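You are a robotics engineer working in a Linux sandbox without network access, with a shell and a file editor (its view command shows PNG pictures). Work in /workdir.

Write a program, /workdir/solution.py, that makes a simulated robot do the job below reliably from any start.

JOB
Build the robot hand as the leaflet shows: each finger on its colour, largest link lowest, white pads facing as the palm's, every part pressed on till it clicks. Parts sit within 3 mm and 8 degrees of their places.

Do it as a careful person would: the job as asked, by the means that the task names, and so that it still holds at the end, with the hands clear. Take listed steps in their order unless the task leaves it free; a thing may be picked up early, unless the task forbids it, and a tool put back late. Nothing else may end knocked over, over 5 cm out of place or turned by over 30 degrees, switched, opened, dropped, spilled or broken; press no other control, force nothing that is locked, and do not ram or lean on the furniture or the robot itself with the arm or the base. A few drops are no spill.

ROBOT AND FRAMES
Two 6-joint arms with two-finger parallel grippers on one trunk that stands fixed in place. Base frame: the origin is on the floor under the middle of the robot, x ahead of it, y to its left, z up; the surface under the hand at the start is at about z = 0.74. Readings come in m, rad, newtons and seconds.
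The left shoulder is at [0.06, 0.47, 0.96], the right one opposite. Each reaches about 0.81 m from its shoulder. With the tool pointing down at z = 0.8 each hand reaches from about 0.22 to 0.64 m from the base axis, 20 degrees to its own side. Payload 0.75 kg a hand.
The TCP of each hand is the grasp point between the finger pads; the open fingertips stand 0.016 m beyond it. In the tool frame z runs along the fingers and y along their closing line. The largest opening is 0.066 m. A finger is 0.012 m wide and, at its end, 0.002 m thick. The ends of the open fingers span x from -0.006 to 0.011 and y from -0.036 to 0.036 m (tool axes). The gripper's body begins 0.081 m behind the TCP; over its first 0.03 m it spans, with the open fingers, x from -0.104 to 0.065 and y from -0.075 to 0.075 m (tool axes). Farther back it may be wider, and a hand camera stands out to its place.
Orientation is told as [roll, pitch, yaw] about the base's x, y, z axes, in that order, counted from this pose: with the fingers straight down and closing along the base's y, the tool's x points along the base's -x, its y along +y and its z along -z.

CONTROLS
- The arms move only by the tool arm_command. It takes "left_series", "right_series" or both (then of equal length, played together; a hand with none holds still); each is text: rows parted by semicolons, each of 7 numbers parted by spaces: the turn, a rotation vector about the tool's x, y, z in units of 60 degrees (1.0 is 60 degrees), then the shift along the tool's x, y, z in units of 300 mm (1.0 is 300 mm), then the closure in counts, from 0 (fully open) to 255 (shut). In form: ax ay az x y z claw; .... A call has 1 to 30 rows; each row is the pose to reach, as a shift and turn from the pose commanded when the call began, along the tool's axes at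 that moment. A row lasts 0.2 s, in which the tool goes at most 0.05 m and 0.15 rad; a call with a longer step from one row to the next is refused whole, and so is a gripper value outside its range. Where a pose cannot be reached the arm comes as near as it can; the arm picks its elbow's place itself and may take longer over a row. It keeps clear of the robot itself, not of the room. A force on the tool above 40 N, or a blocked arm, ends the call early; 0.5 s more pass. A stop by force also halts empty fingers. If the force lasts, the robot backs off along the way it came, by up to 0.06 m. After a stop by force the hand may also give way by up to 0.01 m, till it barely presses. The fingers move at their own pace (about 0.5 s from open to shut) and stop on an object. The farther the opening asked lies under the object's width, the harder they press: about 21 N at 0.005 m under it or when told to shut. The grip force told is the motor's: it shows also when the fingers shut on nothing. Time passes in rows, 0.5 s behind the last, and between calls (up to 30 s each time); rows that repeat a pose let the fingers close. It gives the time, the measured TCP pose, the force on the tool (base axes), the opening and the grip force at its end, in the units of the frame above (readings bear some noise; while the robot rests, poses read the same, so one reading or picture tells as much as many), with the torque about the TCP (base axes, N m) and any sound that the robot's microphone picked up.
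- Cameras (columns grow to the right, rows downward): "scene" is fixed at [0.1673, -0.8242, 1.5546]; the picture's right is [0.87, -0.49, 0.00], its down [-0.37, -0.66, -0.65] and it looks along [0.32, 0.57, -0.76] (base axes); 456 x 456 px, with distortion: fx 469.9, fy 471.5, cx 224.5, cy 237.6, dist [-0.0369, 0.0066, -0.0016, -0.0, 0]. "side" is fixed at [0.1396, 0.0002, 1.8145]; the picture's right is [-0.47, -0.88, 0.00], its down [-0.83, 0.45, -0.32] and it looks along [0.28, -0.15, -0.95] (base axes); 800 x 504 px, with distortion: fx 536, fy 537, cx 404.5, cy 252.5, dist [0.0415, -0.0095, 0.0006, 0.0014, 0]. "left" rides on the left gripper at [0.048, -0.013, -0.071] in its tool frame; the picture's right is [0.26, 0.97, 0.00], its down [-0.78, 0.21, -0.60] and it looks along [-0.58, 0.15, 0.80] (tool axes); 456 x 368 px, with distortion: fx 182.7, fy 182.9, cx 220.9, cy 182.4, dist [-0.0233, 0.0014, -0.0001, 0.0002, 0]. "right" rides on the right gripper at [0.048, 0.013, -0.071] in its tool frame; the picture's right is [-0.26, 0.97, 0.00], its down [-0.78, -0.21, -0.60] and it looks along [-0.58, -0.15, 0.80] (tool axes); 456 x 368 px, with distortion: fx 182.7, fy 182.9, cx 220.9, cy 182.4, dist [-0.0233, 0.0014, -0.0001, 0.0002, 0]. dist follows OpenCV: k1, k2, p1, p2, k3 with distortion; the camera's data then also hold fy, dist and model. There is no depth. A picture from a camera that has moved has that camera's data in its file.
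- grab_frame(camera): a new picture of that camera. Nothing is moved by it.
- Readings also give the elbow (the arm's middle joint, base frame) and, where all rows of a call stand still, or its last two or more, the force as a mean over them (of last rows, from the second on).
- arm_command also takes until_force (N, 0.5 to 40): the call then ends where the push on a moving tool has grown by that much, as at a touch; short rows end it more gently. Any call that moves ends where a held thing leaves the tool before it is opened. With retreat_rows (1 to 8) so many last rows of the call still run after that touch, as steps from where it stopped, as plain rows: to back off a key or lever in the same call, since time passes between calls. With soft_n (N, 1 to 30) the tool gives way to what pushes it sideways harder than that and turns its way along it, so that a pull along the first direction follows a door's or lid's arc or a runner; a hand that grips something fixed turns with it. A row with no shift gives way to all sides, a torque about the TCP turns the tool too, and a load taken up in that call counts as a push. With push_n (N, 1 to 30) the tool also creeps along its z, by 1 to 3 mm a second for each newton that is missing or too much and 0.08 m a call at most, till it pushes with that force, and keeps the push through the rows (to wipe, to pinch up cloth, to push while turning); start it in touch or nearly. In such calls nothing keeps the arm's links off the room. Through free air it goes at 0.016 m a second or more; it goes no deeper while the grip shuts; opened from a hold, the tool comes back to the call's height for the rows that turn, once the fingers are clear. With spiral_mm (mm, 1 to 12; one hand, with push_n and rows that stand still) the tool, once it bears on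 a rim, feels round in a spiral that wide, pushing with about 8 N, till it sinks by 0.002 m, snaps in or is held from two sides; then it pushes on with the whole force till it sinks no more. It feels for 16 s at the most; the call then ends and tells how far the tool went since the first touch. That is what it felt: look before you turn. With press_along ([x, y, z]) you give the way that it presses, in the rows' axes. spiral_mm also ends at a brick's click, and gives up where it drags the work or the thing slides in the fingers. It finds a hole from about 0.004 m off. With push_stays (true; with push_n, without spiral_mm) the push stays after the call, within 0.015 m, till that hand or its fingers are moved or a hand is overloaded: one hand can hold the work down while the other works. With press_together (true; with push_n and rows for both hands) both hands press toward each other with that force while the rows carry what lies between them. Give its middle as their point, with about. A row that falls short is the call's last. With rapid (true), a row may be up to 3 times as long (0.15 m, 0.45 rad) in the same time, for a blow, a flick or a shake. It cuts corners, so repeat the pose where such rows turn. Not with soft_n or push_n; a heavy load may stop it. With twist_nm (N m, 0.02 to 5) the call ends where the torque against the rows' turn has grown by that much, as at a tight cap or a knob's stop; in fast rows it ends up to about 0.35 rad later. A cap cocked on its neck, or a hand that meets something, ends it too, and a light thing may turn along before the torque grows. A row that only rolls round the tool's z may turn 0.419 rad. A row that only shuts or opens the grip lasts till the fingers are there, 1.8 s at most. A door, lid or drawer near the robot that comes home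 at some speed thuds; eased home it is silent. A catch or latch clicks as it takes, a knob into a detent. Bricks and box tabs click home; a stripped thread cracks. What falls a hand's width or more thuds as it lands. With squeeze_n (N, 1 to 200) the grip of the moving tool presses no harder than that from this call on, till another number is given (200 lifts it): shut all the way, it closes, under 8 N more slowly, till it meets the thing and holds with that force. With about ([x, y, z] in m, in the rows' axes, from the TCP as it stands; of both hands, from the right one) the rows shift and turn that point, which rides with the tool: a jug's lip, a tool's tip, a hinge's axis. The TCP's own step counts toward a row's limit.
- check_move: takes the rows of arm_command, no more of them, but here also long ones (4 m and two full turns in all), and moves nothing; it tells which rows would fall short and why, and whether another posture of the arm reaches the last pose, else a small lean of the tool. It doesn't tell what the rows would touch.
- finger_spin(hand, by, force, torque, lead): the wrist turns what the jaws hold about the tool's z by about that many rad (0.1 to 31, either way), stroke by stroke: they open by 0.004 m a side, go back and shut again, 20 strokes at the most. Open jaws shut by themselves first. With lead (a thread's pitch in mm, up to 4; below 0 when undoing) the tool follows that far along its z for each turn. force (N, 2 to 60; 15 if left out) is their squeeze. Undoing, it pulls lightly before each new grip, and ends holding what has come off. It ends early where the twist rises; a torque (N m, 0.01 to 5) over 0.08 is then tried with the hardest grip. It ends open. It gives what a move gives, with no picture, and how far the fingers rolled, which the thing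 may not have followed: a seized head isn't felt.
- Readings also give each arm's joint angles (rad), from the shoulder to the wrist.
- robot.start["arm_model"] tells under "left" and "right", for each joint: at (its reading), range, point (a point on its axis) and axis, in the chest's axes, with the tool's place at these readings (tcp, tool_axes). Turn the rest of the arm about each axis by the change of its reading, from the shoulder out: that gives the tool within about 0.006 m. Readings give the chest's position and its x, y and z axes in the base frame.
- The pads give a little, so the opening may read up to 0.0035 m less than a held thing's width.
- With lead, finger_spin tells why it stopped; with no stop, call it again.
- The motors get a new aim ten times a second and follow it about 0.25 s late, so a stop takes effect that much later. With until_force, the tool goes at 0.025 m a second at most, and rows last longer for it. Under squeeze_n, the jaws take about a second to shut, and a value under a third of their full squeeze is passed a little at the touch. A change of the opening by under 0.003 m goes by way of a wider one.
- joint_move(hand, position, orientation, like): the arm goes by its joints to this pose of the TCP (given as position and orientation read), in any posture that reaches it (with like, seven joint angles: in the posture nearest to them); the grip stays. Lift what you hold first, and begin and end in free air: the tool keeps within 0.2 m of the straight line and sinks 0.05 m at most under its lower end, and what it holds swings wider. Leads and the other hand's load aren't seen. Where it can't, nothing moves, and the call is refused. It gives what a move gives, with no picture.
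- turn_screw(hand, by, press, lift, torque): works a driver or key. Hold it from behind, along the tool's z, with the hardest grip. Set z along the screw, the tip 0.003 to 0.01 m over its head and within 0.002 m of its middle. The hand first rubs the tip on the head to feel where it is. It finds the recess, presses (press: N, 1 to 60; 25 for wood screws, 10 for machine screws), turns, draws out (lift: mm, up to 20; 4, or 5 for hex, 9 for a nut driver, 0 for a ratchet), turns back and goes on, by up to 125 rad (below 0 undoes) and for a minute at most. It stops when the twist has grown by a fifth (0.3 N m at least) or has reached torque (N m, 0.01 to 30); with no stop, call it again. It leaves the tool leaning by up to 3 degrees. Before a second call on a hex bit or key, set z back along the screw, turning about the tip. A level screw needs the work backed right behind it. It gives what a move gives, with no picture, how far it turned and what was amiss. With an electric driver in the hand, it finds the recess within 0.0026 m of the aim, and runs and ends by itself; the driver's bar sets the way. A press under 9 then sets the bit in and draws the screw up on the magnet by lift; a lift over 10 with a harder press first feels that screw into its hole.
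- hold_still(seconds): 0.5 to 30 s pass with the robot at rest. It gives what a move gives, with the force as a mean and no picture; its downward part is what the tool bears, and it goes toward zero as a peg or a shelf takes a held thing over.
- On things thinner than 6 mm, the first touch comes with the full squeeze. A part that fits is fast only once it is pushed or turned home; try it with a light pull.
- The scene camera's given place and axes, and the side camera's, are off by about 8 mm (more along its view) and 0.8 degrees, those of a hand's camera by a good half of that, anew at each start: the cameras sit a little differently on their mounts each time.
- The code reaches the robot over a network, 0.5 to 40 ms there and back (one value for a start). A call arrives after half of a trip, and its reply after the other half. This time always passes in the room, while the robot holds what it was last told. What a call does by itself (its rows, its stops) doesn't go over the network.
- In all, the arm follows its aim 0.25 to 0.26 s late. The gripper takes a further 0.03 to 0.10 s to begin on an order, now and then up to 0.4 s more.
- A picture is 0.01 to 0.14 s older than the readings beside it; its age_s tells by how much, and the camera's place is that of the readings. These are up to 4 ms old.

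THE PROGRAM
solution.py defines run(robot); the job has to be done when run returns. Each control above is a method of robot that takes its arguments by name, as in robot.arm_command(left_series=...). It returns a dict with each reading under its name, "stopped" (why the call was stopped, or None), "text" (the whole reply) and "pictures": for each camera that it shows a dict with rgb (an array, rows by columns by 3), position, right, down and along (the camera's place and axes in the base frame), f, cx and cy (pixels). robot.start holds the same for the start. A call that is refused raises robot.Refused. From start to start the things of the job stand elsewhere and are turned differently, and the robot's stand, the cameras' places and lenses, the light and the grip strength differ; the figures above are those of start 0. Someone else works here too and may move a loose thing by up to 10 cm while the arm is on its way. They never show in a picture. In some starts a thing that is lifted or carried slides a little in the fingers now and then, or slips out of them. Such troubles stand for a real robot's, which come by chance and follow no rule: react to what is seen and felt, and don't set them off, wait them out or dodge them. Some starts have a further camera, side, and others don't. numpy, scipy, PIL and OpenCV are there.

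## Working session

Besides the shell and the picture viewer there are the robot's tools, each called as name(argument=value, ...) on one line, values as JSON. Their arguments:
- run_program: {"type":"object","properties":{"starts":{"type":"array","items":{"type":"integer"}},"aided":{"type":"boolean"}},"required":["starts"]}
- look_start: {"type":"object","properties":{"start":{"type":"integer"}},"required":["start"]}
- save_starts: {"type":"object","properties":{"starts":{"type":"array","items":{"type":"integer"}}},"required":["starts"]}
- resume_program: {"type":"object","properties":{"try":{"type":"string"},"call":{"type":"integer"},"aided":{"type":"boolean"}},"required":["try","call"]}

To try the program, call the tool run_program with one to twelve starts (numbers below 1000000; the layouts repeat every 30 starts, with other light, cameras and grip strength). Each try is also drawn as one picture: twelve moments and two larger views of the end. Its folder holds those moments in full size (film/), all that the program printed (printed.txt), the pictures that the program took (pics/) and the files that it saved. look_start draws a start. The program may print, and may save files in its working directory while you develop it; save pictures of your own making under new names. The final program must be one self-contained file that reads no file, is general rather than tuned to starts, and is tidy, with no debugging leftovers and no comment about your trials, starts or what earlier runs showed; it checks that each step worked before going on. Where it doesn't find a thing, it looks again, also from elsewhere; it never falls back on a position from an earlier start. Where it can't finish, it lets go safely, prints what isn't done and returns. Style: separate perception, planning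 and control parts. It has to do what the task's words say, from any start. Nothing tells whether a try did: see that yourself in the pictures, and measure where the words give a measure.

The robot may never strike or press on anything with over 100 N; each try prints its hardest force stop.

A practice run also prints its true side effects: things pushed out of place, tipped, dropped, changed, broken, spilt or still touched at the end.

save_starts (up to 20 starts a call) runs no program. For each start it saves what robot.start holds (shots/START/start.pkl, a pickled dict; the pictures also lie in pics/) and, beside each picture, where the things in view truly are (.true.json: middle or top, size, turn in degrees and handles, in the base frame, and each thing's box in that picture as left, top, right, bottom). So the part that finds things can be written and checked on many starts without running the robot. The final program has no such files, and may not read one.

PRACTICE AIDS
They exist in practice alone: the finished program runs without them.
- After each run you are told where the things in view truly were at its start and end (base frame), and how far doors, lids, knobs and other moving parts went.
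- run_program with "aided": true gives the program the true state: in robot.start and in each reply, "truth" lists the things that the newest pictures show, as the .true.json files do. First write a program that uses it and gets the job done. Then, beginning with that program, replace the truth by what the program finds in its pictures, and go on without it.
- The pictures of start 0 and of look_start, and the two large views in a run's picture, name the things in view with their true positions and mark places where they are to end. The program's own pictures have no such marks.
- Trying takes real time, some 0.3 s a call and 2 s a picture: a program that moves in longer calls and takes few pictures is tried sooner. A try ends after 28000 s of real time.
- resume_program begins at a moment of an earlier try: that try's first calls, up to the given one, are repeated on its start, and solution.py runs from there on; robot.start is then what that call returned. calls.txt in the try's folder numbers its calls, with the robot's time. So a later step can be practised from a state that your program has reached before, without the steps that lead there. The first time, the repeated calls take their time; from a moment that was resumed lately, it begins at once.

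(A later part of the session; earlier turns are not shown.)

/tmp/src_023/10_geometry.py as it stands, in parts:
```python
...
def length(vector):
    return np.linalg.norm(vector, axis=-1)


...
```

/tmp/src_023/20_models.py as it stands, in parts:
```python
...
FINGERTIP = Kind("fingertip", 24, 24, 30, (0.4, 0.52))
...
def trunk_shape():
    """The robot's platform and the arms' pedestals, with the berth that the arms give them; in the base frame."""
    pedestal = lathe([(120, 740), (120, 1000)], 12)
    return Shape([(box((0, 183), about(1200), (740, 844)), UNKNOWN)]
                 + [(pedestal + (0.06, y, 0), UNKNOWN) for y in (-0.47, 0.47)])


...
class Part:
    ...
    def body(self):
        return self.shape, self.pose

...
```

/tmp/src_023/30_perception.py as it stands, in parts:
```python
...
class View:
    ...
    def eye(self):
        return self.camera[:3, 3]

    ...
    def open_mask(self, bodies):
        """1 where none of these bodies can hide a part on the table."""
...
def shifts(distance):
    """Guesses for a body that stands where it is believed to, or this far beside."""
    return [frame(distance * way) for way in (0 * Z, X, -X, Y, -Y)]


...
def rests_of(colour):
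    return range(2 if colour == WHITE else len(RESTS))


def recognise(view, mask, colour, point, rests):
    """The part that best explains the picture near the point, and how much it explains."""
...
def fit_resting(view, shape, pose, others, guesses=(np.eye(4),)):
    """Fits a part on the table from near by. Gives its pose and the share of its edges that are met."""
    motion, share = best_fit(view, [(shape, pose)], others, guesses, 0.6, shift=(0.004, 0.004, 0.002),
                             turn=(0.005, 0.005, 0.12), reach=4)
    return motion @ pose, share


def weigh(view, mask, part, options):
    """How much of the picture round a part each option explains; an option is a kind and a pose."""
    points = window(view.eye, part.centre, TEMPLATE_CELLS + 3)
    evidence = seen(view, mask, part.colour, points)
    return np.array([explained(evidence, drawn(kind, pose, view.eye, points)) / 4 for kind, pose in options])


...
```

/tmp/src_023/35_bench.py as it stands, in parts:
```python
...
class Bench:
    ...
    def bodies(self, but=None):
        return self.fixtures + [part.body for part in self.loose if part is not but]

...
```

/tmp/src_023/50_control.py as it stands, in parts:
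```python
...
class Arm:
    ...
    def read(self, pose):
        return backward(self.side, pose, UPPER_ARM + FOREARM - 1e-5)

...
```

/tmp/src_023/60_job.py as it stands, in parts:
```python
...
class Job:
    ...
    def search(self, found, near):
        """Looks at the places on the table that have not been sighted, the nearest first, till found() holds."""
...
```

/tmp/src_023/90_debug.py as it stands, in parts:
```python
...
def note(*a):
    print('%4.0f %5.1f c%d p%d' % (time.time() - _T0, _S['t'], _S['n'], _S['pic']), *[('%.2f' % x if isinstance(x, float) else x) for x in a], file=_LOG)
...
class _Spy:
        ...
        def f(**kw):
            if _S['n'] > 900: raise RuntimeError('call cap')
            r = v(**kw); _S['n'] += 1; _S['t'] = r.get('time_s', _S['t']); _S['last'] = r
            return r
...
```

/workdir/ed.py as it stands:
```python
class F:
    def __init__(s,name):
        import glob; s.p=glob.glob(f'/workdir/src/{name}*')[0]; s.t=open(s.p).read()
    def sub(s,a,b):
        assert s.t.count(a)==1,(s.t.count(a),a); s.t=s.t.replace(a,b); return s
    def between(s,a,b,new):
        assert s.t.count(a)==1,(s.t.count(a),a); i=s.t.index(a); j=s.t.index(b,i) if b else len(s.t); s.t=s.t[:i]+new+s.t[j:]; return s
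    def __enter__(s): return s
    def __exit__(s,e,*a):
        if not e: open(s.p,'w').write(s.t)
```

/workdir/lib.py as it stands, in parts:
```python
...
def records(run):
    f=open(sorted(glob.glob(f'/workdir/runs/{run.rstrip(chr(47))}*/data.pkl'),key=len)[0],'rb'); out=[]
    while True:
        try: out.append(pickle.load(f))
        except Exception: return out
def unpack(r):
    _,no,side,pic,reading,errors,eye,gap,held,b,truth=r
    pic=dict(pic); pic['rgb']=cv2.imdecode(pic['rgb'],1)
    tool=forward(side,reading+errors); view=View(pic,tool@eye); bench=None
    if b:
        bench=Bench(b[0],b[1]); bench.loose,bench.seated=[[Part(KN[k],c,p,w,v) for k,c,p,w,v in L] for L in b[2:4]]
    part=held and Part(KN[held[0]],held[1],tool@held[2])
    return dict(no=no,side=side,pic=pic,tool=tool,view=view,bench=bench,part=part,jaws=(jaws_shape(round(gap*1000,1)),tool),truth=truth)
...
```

View /tmp/s.png

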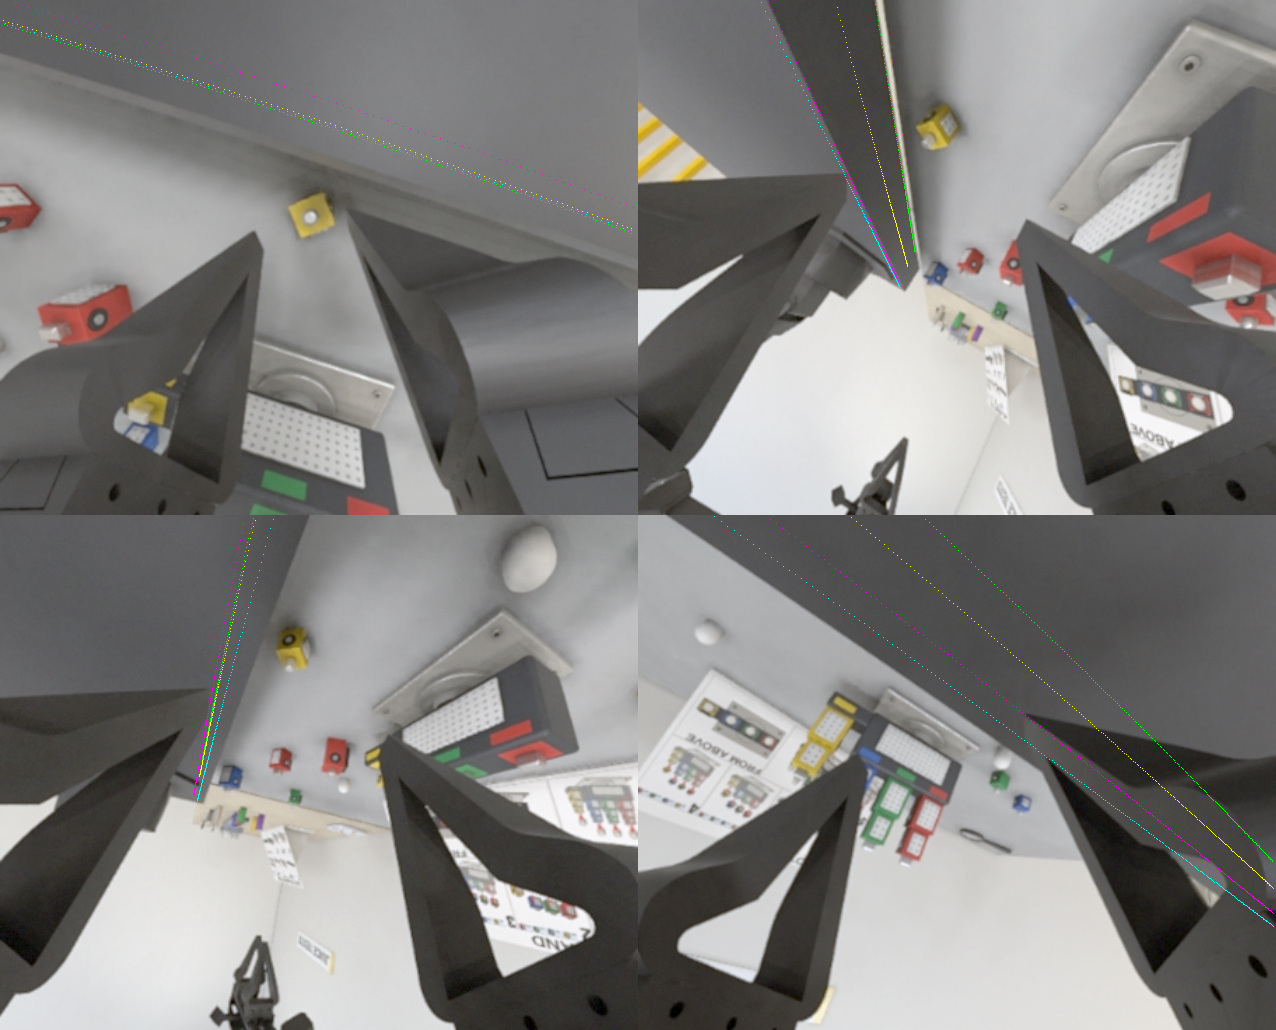

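```bash
cd /workdir && cat > /tmp/e.py <<'E'
from ed import F
with F('35') as f:
    f.sub("mask = view.open_mask(hand + self.fixtures)","mask = view.open_mask(hand + self.fixtures + [(trunk_shape(), np.eye(4))])")
with F('60') as f:
    f.sub('''        screens = [body for body in self.bench.bodies() if length(body[1][:3, 3] - target) > 0.04] if self.bench else []
''','''        screens = [body for body in self.bench.bodies() if length(body[1][:3, 3] - target) > 0.04] if self.bench else []
        screens.append((trunk_shape(), np.eye(4)))
''')
E
python /tmp/e.py; cat > t85.py <<'E'
from lib import *
import sys,glob,re
np.set_printoptions(linewidth=250,suppress=True,precision=0)
for run in sorted(glob.glob('runs/02[0-9]*')):
    if int(re.search(r'start(\d+)',run)[1])//2%2!=int(sys.argv[1]): continue
    log=open(run+'/log.txt').read()
    ev=re.findall(r' p(\d+) studied (\w+) [a-z ]*\[([^\]]*)\]',log)
    if not ev: continue
    recs={r[1]:r for r in records(run[5:]) if r[0]=='pic'}
    for e,colour,place in ev:
        e=int(e); place=np.array(place.split(),float)/1000; ds=[unpack(recs[n]) for n in (e-1,e)]
        b=ds[0]['bench']; part=min(b.loose,key=lambda p:length(p.centre-place))
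        t=min([t for d in ds for t in d['truth']],key=lambda t:length(t['centre']-place))
        looks=[(d['view'],d['view'].open_mask([d['jaws']]+b.fixtures+[(trunk_shape(),np.eye(4))]),[d['jaws']]+b.bodies(but=part)) for d in ds]
        options=[part]+[recognise(view,mask,part.colour,part.centre,[rest])[1] for view,mask,_ in looks for rest in rests_of(part.colour)]
        G=0;S=0
        for view,mask,others in looks:
            fits=[fit_resting(view,*o.body,others,shifts(0.004)) for o in options]
            G=G+weigh(view,mask,part,[(o.kind,f[0]) for o,f in zip(options,fits)]); S=S+np.array([f[1] for f in fits])/2
        print(run[5:],e,t['name'],'tilt',t['tilt'],'|',' '.join('%s%s %.0f/%.0f'%(o.kind.name[:2],'' if o.upright else '_',100*g/G.max(),100*s) for o,g,s in zip(options,G,S)),flush=True)
E
(OMP_NUM_THREADS=1 python t85.py 0 > /tmp/a.txt 2>&1 &) ; OMP_NUM_THREADS=1 python t85.py 1 > /tmp/b.txt 2>&1; sleep 30; cat /tmp/a.txt /tmp/b.txt
```

```text
020_start13 56 green short link tilt 0 | sh 82/50 sh 100/87 sh_ 80/38 sh_ 86/51 sh_ 85/46 sh_ 67/31 sh 100/86 sh_ 91/62 sh_ 78/28 sh_ 82/43 sh_ 72/33
020_start13 63 red short link tilt 0 | sh 100/100 sh 100/99 sh_ 84/78 sh_ 89/80 sh_ 82/70 sh_ 81/64 sh 94/94 sh_ 83/72 sh_ 89/81 sh_ 82/60 sh_ 75/62
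020_start17 45 red long link tilt 0 | lo 100/96 lo 95/81 lo_ 67/20 lo_ 60/22 sh_ 55/20 lo_ 60/33 lo 100/97 lo_ 66/37 lo_ 69/48 sh_ 66/45 lo_ 43/35
020_start17 62 green short link tilt 0 | sh 100/95 sh 99/86 sh_ 93/85 sh_ 80/44 sh_ 87/69 sh_ 83/62 sh 100/92 sh_ 92/85 sh_ 85/75 sh_ 87/64 sh_ 84/55
020_start21 41 red long link tilt 0 | lo 100/89 lo 100/91 kn_ 47/26 kn_ 48/22 lo_ 52/31 lo_ 70/34 lo 100/88 lo_ 79/47 lo_ 73/42 lo_ 68/32 lo_ 61/46
020_start25 38 yellow long link tilt 0 | lo 100/86 lo 100/87 kn_ 83/51 kn_ 73/55 kn_ 64/45 kn_ 66/24 lo 100/83 lo_ 76/49 lo_ 76/44 kn_ 80/35 lo_ 63/24
020_start25 48 red long link tilt 0 | lo 100/89 lo 100/88 lo_ 55/28 lo_ 48/26 sh_ 28/25 lo_ 45/23 lo 100/89 lo_ 62/34 lo_ 54/32 sh_ 59/35 sh_ 40/26
020_start25 57 blue short link tilt 0 | sh 100/93 sh 100/93 sh_ 79/54 sh_ 85/57 sh_ 78/47 sh_ 77/50 sh 100/93 sh_ 77/31 sh_ 85/59 sh_ 67/36 sh_ 81/48
020_start29 27 yellow short link tilt 0 | sh 100/97 sh 100/98 sh_ 88/40 sh_ 91/59 sh_ 91/69 sh_ 85/60 sh 95/91 sh_ 90/72 sh_ 94/76 sh_ 85/62 sh_ 87/56
020_start29 72 fingertip tilt 0 | fi 99/86 fi 99/85 fi_ 71/46 fi 100/87 fi_ 77/67
020_start5 49 blue short link tilt 0 | sh 100/95 sh 100/95 sh_ 75/49 sh_ 86/66 sh_ 78/45 sh_ 77/49 sh 100/95 sh_ 79/56 sh_ 86/62 sh_ 70/46 sh_ 74/52
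020_start9 107 fingertip tilt 90 | fi_ 88/41 fi 100/48 fi_ 96/80 fi 90/38 fi_ 89/47
020_start9 109 fingertip tilt 90 | fi 96/51 fi 99/53 fi_ 70/64 fi 100/54 fi_ 92/91
020_start9 116 fingertip tilt 90 | fi 86/49 fi 100/41 fi_ 68/44 fi 96/50 fi_ 66/59
020_start9 120 fingertip tilt 90 | fi 95/42 fi 100/39 fi_ 79/71 fi 100/41 fi_ 69/50
020_start9 123 fingertip tilt 90 | fi 91/39 fi 100/37 fi_ 81/55 fi 98/40 fi_ 64/50
020_start9 126 fingertip tilt 90 | fi 67/45 fi 100/53 fi_ 74/42 fi 97/54 fi_ 82/65
020_start9 141 fingertip tilt 90 | fi 93/45 fi 87/30 fi_ 99/71 fi 100/49 fi_ 99/72
020_start9 144 fingertip tilt 90 | fi 88/43 fi 89/42 fi_ 92/77 fi 100/33 fi_ 93/76
020_start9 147 fingertip tilt 95 | fi 75/49 fi 100/53 fi_ 95/72 fi 100/49 fi_ 93/80
022_start29 23 yellow short link tilt 0 | sh 100/98 sh 100/97 sh_ 91/59 sh_ 95/86 sh_ 94/72 sh_ 86/67 sh 94/87 sh_ 90/75 sh_ 95/85 sh_ 88/63 sh_ 87/59
022_start9 47 green knuckle tilt 0 | kn 100/77 kn 100/77 kn_ 61/21 kn_ 65/22 kn_ 32/14 kn_ 31/14 lo 47/20 kn_ 61/27 kn_ 62/26 kn_ 53/24 lo_ 40/18
023_start300 35 yellow long link tilt 0 | lo 100/95 lo 100/95 lo_ 63/28 lo_ 48/23 lo_ 62/26 sh_ 34/24 lo 100/95 lo_ 57/29 lo_ 57/27 lo_ 53/21 lo_ 42/23
023_start300 62 fingertip tilt 0 | fi 100/70 fi 100/70 fi_ 75/42 fi 96/80 fi_ 50/64
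023_start304 54 green short link tilt 0 | sh 100/88 sh 100/88 sh_ 84/65 sh_ 77/61 sh_ 69/37 sh_ 76/41 sh 100/88 sh_ 83/58 sh_ 77/43 sh_ 74/43 sh_ 77/39
023_start312 76 fingertip tilt 0 | fi 100/83 fi 100/83 fi_ 68/44 fi 100/84 fi_ 57/57
023_start316 40 yellow short link tilt 0 | sh 100/97 sh 100/95 sh_ 82/66 sh_ 84/35 sh_ 83/53 sh_ 83/42 sh 100/96 sh_ 83/66 sh_ 88/74 sh_ 86/55 sh_ 75/45
023_start320 43 red knuckle tilt 90 | kn_ 100/64 kn 76/12 kn_ 94/58 kn_ 100/63 kn_ 66/25 lo_ 63/29 sh -4/8 kn_ 36/19 kn_ 48/11 kn_ 3/5 kn_ -5/10
023_start320 72 blue short link tilt 0 | sh 100/92 sh 100/91 sh_ 85/63 sh_ 90/73 sh_ 81/50 sh_ 78/45 sh 100/91 sh_ 85/67 sh_ 90/73 sh_ 81/48 sh_ 81/46
020_start2 32 yellow knuckle tilt 90 | kn_ 100/96 kn 45/13 kn_ 71/43 kn_ 74/42 kn_ 100/96 kn_ 80/69 kn 61/24 kn_ 67/42 kn_ 73/44 kn_ 100/96 kn_ 80/78
020_start2 35 yellow knuckle tilt 90 | kn_ 100/95 lo 48/26 kn_ 61/30 kn_ 69/30 kn_ 100/95 kn_ 75/40 kn 46/13 kn_ 63/23 kn_ 67/22 kn_ 100/93 kn_ 75/40
020_start2 38 yellow knuckle tilt 90 | kn_ 100/94 kn 49/12 kn_ 64/30 kn_ 68/28 kn_ 100/92 kn_ 77/37 kn 51/16 kn_ 64/27 kn_ 70/25 kn_ 100/93 kn_ 79/49
020_start2 43 yellow knuckle tilt 90 | kn_ 99/86 lo 65/30 kn_ 72/38 kn_ 74/40 kn_ 100/84 kn_ 75/63 kn 64/28 kn_ 67/41 kn_ 70/41 kn_ 100/83 kn_ 74/62
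020_start2 103 yellow long link tilt 0 | lo 100/93 lo 100/93 lo_ 69/33 lo_ 69/32 sh_ 46/25 lo_ 54/38 lo 100/94 lo_ 72/33 lo_ 55/24 sh_ 61/38 sh_ 54/32
020_start2 107 fingertip tilt 0 | sh 22/12 sh 100/60 sh_ 83/64 sh_ 83/45 sh_ 76/38 sh_ 81/44 sh 95/56 sh_ 76/36 sh_ 87/56 sh_ 80/31 sh_ 86/28
020_start2 122 yellow knuckle tilt 90 | kn_ 100/94 kn 55/11 kn_ 56/12 kn_ 68/15 kn_ 100/94 kn_ 76/48 kn 47/21 kn_ 68/16 kn_ 67/15 kn_ 100/94 kn_ 76/48
020_start2 125 yellow knuckle tilt 90 | kn_ 100/92 lo 49/23 kn_ 63/25 kn_ 68/27 kn_ 100/91 kn_ 76/40 kn 46/18 kn_ 62/19 kn_ 54/19 kn_ 100/90 kn_ 74/44
020_start2 129 yellow knuckle tilt 90 | kn_ 100/94 lo 49/19 kn_ 63/24 kn_ 63/33 kn_ 100/88 kn_ 70/38 kn 44/15 kn_ 61/25 kn_ 64/26 kn_ 100/92 kn_ 76/43
020_start2 132 yellow knuckle tilt 90 | kn_ 99/87 lo 62/30 kn_ 73/39 kn_ 73/44 kn_ 100/87 kn_ 80/51 kn 65/28 kn_ 70/38 kn_ 72/39 kn_ 100/86 kn_ 78/54
020_start2 136 yellow knuckle tilt 90 | kn_ 100/92 lo 49/26 kn_ 63/23 kn_ 65/32 kn_ 100/92 kn_ 75/40 kn 43/17 kn_ 63/25 kn_ 66/32 kn_ 100/92 kn_ 79/49
020_start2 139 yellow knuckle tilt 90 | kn_ 100/89 kn 41/18 kn_ 71/44 kn_ 72/42 kn_ 100/89 kn_ 79/62 kn 64/31 kn_ 70/42 kn_ 72/42 kn_ 100/89 kn_ 78/58
020_start2 142 yellow knuckle tilt 90 | kn_ 100/92 lo 47/21 kn_ 63/27 kn_ 69/30 kn_ 100/90 kn_ 75/40 kn 43/19 kn_ 62/24 kn_ 64/28 kn_ 100/90 kn_ 78/44
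020_start2 145 yellow knuckle tilt 90 | kn_ 100/90 kn 53/13 kn_ 65/24 kn_ 72/36 kn_ 100/90 kn_ 77/44 kn 47/17 kn_ 67/25 kn_ 69/23 kn_ 100/90 kn_ 77/42
020_start2 149 yellow knuckle tilt 90 | kn_ 100/85 lo 61/29 kn_ 66/40 kn_ 72/40 kn_ 100/85 kn_ 77/56 kn 53/26 kn_ 67/39 kn_ 68/40 kn_ 100/86 kn_ 77/60
020_start2 152 yellow knuckle tilt 90 | kn_ 100/91 kn 54/11 kn_ 65/37 kn_ 68/27 kn_ 100/91 kn_ 71/42 kn 50/17 kn_ 63/27 kn_ 67/26 kn_ 100/91 kn_ 79/46
020_start3 46 yellow short link tilt 0 | sh 100/98 sh 100/97 sh_ 94/74 sh_ 89/37 sh_ 91/64 sh_ 79/45 sh 100/98 sh_ 94/74 sh_ 88/76 sh_ 90/54 sh_ 78/46
020_start3 54 blue short link tilt 0 | sh 100/93 sh 100/93 sh_ 84/46 sh_ 93/83 sh_ 86/62 sh_ 85/52 sh 95/82 sh_ 88/73 sh_ 92/81 sh_ 82/57 sh_ 81/57
020_start3 57 blue short link tilt 0 | sh 100/95 sh 100/94 sh_ 86/41 sh_ 92/78 sh_ 83/64 sh_ 82/54 sh 96/84 sh_ 87/72 sh_ 78/42 sh_ 81/59 sh_ 78/38
023_start302 35 yellow long link tilt 90 | lo_ 100/88 lo 73/36 lo_ 100/88 lo_ 92/72 lo_ 75/53 lo_ 64/42 lo 67/22 lo_ 100/88 lo_ 92/73 lo_ 75/49 lo_ 66/49
023_start302 39 yellow long link tilt 90 | lo_ 100/90 lo 56/25 lo_ 100/90 lo_ 91/76 lo_ 68/37 lo_ 64/43 lo 59/29 lo_ 100/90 lo_ 91/75 lo_ 69/39 lo_ 42/28
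023_start302 49 red long link tilt 0 | lo 100/90 lo 100/90 lo_ 52/17 sh_ 52/18 sh_ 65/30 sh_ 32/29 lo 100/90 lo_ 59/38 lo_ 68/37 sh_ 65/33 sh_ 44/26
023_start306 49 yellow short link tilt 0 | sh 100/97 sh 100/97 sh_ 89/80 sh_ 83/75 sh_ 83/54 sh_ 69/44 sh 100/97 sh_ 89/80 sh_ 82/46 sh_ 88/55 sh_ 80/55
023_start310 33 yellow short link tilt 0 | sh 95/82 sh 100/79 kn_ 75/19 lo_ 90/27 kn_ 89/13 kn_ 73/12 sh 100/88 sh_ 88/56 lo_ 86/25 lo_ 92/24 sh_ 84/55
023_start310 39 blue knuckle tilt 0 | kn 93/79 kn 100/94 kn_ 72/17 kn_ 69/27 kn_ 60/12 kn_ 59/21 kn 100/93 kn_ 73/28 kn_ 66/16 kn_ 66/10 kn_ 55/17
023_start314 64 red short link tilt 0 | sh 100/94 sh 100/94 kn_ 49/13 sh_ 83/56 sh_ 85/66 sh_ 83/60 sh 98/89 sh_ 87/48 sh_ 92/80 kn_ 81/18 sh_ 86/53
023_start322 49 blue short link tilt 0 | sh 100/87 sh 100/86 sh_ 87/61 sh_ 88/60 sh_ 82/59 sh_ 79/52 sh 96/78 sh_ 87/60 sh_ 88/64 sh_ 83/54 sh_ 80/49
```

```bash
cd /workdir && cat > /tmp/e.py <<'E'
from ed import F
with F('30') as f:
    f.between('''    options = [recognise(view, mask, part.colour, part.centre, [rest])[1]
''','''    part.votes, part.doubtful''','''    options = [part] + [recognise(view, mask, part.colour, part.centre, [rest])[1]
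                        for view, mask, _ in looks for rest in rests_of(part.colour)]
    gains, shares = np.zeros((2, len(options)))
    for view, mask, others in looks:
        poses, its_shares = zip(*[fit_resting(view, *option.body, others, shifts(0.004)) for option in options])
        fits = [(option.kind, pose) for option, pose in zip(options, poses)]
        gains, shares = gains + weigh(view, mask, part, fits), shares + its_shares
    note("identify", [o.kind.name[:2] for o in options], gains, 50 * shares)
    part.kind, part.pose = fits[(gains * shares ** (2 if part.kind is FINGERTIP else 1)).argmax()]
''')
E
python /tmp/e.py; for s in 300 302 312 320; do echo "== $s"; grep -B9 -A7 MISHAP runs/023_start$s/log.txt | grep -v "examine\|identify" | cut -c6-170; done
```

```text
== 300
303.8 c142 p31   reply ['heard: snap']
303.8 c142 p31    press 11 True [0.3 0.1 1.1] [-0.1 -0.2  0.1] F [-0.8  0.3  9.6]
305.2 c143 p31    flatten [0.2 0.4 0.4] [ 0.  -0.3  0.1] F [ 1.2  0.7 14.9]
308.8 c146 p31 calibrated r n13 med 1.3 max 1.9 [ 0.3 -0.3 -0.1 -1.1  2.3  1.5] l n12 med 1.0 max 3.9 [-1.6  0.3 -0.7  3.6  1.2  2.1] [ 418.6 -161.6  741.8]
308.8 c146 p31 BENCH knuckle leaflet (array([ 644.1, -351.8]), 2) blue long link [ 571. -110.] w6; red long link [ 403. -370.] w24; blue short link [361.  78.] w21; 
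315.0 c148 p32 STEP yellow long link right final cost -0.5 face 0 tilt -0 h 21 [ 496.  -518.2  763.4]  upright [  0.  -90.  -45.8 -90. ]
320.0 c151 p32    grip [-0.6 -0.3 -0.8] [ 0.2  0.1 -0.1] F [0.4 0.  0.7]
325.4 c154 p32   reply ['heard: thud', 'stopped in row 9 (right hand): the held thing left the tool; the commanded pose is now the measured one']
325.4 c154 p32 MISHAP stopped in row 9 (right hand): the held thing left the tool; the commanded pose is now the measured one
341.2 c163 p35 studied yellow long link [ 493.8 -494.9  764.2] True [  0.  -80.  -48.9 -80. ]
353.6 c165 p36 STEP yellow long link right final cost -0.5 face 0 tilt -0 h 21 [ 492.  -496.9  763.1]  upright [  0.  -90.  -68.4 -90. ]
360.4 c168 p36    grip [-0.3  0.2  0.2] [-0.   0.1 -0.1] F [ 0.4 -0.1  1.6]
== 302
352.0 c162 p31   reply ['heard: snap']
352.0 c162 p31    press 11 True [ 1.6  1.2 -0.1] [ 0.8 -0.1 -0. ] F [ 1.5  2.  10.8]
353.3 c163 p31    flatten [ 1.8  1.6 -0.6] [ 0.6  0.  -0.2] F [-0.6 -0.1 16. ]
357.1 c166 p31 calibrated l n10 med 1.3 max 2.7 [-1.6  0.1  0.1  2.4 -3.3  4.7] r n12 med 1.0 max 2.6 [-0.5 -0.1 -0.3 -0.6  1.4  0.9] [477.3 -15.1 741.3]
357.1 c166 p31 BENCH knuckle leaflet (array([ 737. , -274.1]), -9) yellow short link [546. 167.] w24; red long link [ 315. -236.] w18; green short link [381. -99.] w
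365.4 c168 p32 STEP yellow long link right final cost -0.2 face -180 tilt -0 h 21 [ 304.9 -345.6  762.3]  upright [  0.  -90.  -69.7 -90. ]
370.0 c171 p32    grip [-1.4 -1.  -1.2] [-0.1 -0.2  0.1] F [0.6 0.5 2. ]
373.1 c173 p32   reply ['stopped in row 6 (right hand): the held thing left the tool; the commanded pose is now the measured one']
373.1 c173 p32 MISHAP stopped in row 6 (right hand): the held thing left the tool; the commanded pose is now the measured one
411.6 c182 p35 studied yellow long link [ 277.9 -344.2  752.3] False [0. 0. 0. 0.]
436.1 c184 p36 STEP yellow long link right relay cost 9.2 face -180 tilt 90 h 24 [ 279.3 -343.   752.7] ASKEW [-0.0, -1.0, 0.0] LYING [0. 0. 0. 0.]
470.2 c187 p36    grip [0.9 1.7 0.2] [-0.1 -0.3 -0.2] F [0.1 0.6 2.5]
477.7 c191 p37 in hand 0.92 [ 0.6  0.1 -1.2] [-1.  -1.2 -0.6] gap 33.0
480.9 c193 p37    down [-0.6 -1.5  0.6] [-0.1  0.2 -0.1] F [-1.9 -0.9  7.1]
== 312
687.1 c357 p59    on peg [ 0.6 -0.1  6.4] [-0.3 -0.2  0.3] F [-0.8 -0.6  5.1]
688.4 c358 p59    press 7 False [0.8 0.1 4.6] [-0.2 -0.3  0.4] F [-0.2 -1.4  9.6]
689.8 c359 p59    press 11 False [ 0.6 -0.8  1.4] [-0.3 -0.2  0.4] F [ 0.9  2.5 10.5]
691.1 c360 p59   reply ['heard: snap']
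691.1 c360 p59    press 15 True [ 0.2 -0.4 -0.1] [-0.3 -0.2  0.1] F [ 0.6  0.4 15.8]
692.2 c361 p59    flatten [ 0.5  0.1 -0.2] [-0.1 -0.3  0.2] F [ 0.4 -1.1 13.1]
728.1 c372 p62 STEP fingertip left final cost 0.8 face -180 tilt 30 h 16 [382.7 160.8 754.4]  upright [0. 0. 0. 0.]
732.7 c375 p62    grip [-0.3 -0.1 -0.1] [0.  0.  0.1] F [-0.8 -0.3  0.6]
741.7 c378 p62   reply ['heard: thud', 'stopped in row 23 (left hand): the held thing left the tool; the commanded pose is now the measured one']
741.7 c378 p62 MISHAP stopped in row 23 (left hand): the held thing left the tool; the commanded pose is now the measured one
755.8 c383 p63 gone fingertip [741.9 303.9 755. ] 0.16
831.6 c402 p70 STEP fingertip right final cost 0.7 face 0 tilt 30 h 16 [ 223.6 -200.   754.3]  upright [0. 0. 0. 0.]
836.5 c405 p70    grip [-1.4 -1.5 -0.2] [ 0.  -0.1 -0.1] F [0.5 1.6 0.3]
842.8 c409 p71 assembly 0.82 [-0.1  0.4 -0. ] [0.1 0.1 0.1]
842.8 c409 p71 in hand 0.91 [ 0.   0.2 -1.3] [ 0. -0.  0.] gap 22.5
842.8 c409 p71 support 0.00 [0. 0. 0.]
848.4 c411 p71    above [-0.4  0.3 15.6] [-0.1  0.1  0.1] F [0.9 0.3 2. ]
== 320
346.8 c159 p38 STEP red knuckle right relay cost 2.7 face 0 tilt -15 h 27 [ 589.  -244.3  766.8]  upright [  0.  -90.  -67.2 -90. ]
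351.4 c162 p38    grip [0.1 0.9 0.4] [-0.1 -0.1  0.3] F [ 0.5 -0.9  1. ]
358.1 c166 p39 in hand 0.92 [-0.3 -0.1 -1.5] [ 0.2  0.3 -0. ] gap 37.8
361.1 c168 p39    down [ 1.1 -0.6 -0.6] [ 0.2  0.1 -0.1] F [ 0.5 -0.2  6.8]
372.5 c174 p40 STEP red knuckle left final cost -0.5 face 0 tilt -0 h 27 [310.5  -0.5 767.5]  upright [  0.  -90.  -65.9 -90. ]
380.7 c179 p40    grip [-1.6  1.5 -2. ] [ 0.3 -0.  -0. ] F [ 0.8 -1.4  1.4]
384.7 c182 p40   reply ['stopped in row 1 (left hand): the held thing left the tool; the commanded pose is now the measured one']
384.7 c182 p40 MISHAP stopped in row 1 (left hand): the held thing left the tool; the commanded pose is now the measured one
410.2 c191 p43 studied red knuckle [227.3  62.7 757.2] False [0. 0. 0. 0.]
424.3 c193 p44 STEP red knuckle left final cost 2.3 face -180 tilt 52 h 27 [225.3  61.6 757.1]  LYING [0. 0. 0. 0.]
433.6 c196 p44    grip [-0.9 -0.1  0.1] [0.2 0.  0.1] F [-1.   2.6  1.2]
445.2 c201 p45 assembly 0.98 [ 0.3 -0.2 -0.9] [-0.3 -0.1 -0.3]
445.2 c201 p45 in hand 0.35 [-12.8   0.1   9.9] [-0.2 -0.6  0.5] gap 38.2
450.8 c203 p45    above [ 0.9 -0.4 16.4] [-0.1  0.   0.2] F [ 0.1 -0.5  0.1]
```

```bash
cd /workdir; ls; wc -l src/*; ls runs | tail -20
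```

```text
ba.py
build.py
cal.pkl
e1.py
e1.txt
e2.py
e3.py
e4.py
ed.py
err.pkl
exlib.py
exp.py
fing.pkl
fits.pkl
geo.py
hand.pkl
kin.py
leaflets.pkl
lib.py
mk.sh
mkhand.py
o1.txt
o2.txt
palms.pkl
pics
probe2.pkl
proto.py
runs
seatviews.pkl
shots
show.py
solution.py
src
start0
t1.py
t10.py
t11.py
t12.py
t13.py
t14.py
t15.py
t16.py
t17.py
t18.py
t19.py
t2.py
t20.py
t21.py
t22.py
t23.py
t24.py
t25.py
t26.py
t27.py
t28.py
t29.out
t29.py
t3.py
t30.py
t31.py
t32.py
t33.py
t34.py
t35.py
t36.py
t37.py
t38.py
t39.py
t4.py
t40.py
t41.py
t42.py
t43.py
t44.py
t45.py
t46.py
t47.py
t48.py
t49.py
t5.py
t50.py
t51.py
t52.py
t53.py
t54.py
t55.py
t56.py
t57.py
t58.py
t59.py
t6.py
t60.py
t61.py
t62.py
t63.py
t64.py
t65.py
t66.py
t67.pkl
t67.py
t68.py
t69.py
t7.py
t70.py
t71.py
t72.py
t73.py
t74.py
t75.py
t76.py
t77.py
t78.py
t79.py
t8.py
t80.py
t81.py
t82.py
t83.py
t84.py
t85.py
t9.py
tools.py
v
zoom.py
zoom2.py
   154 src/10_geometry.py
   191 src/20_models.py
   570 src/30_perception.py
   110 src/35_bench.py
   437 src/40_planning.py
   205 src/50_control.py
   539 src/60_job.py
    67 src/90_debug.py
  2273 total
020_start3
020_start5
020_start7
020_start9
021_start2
022_start2
022_start29
022_start9
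023_start300
023_start302
023_start304
023_start306
023_start308
023_start310
023_start312
023_start314
023_start316
023_start318
023_start320
023_start322
```

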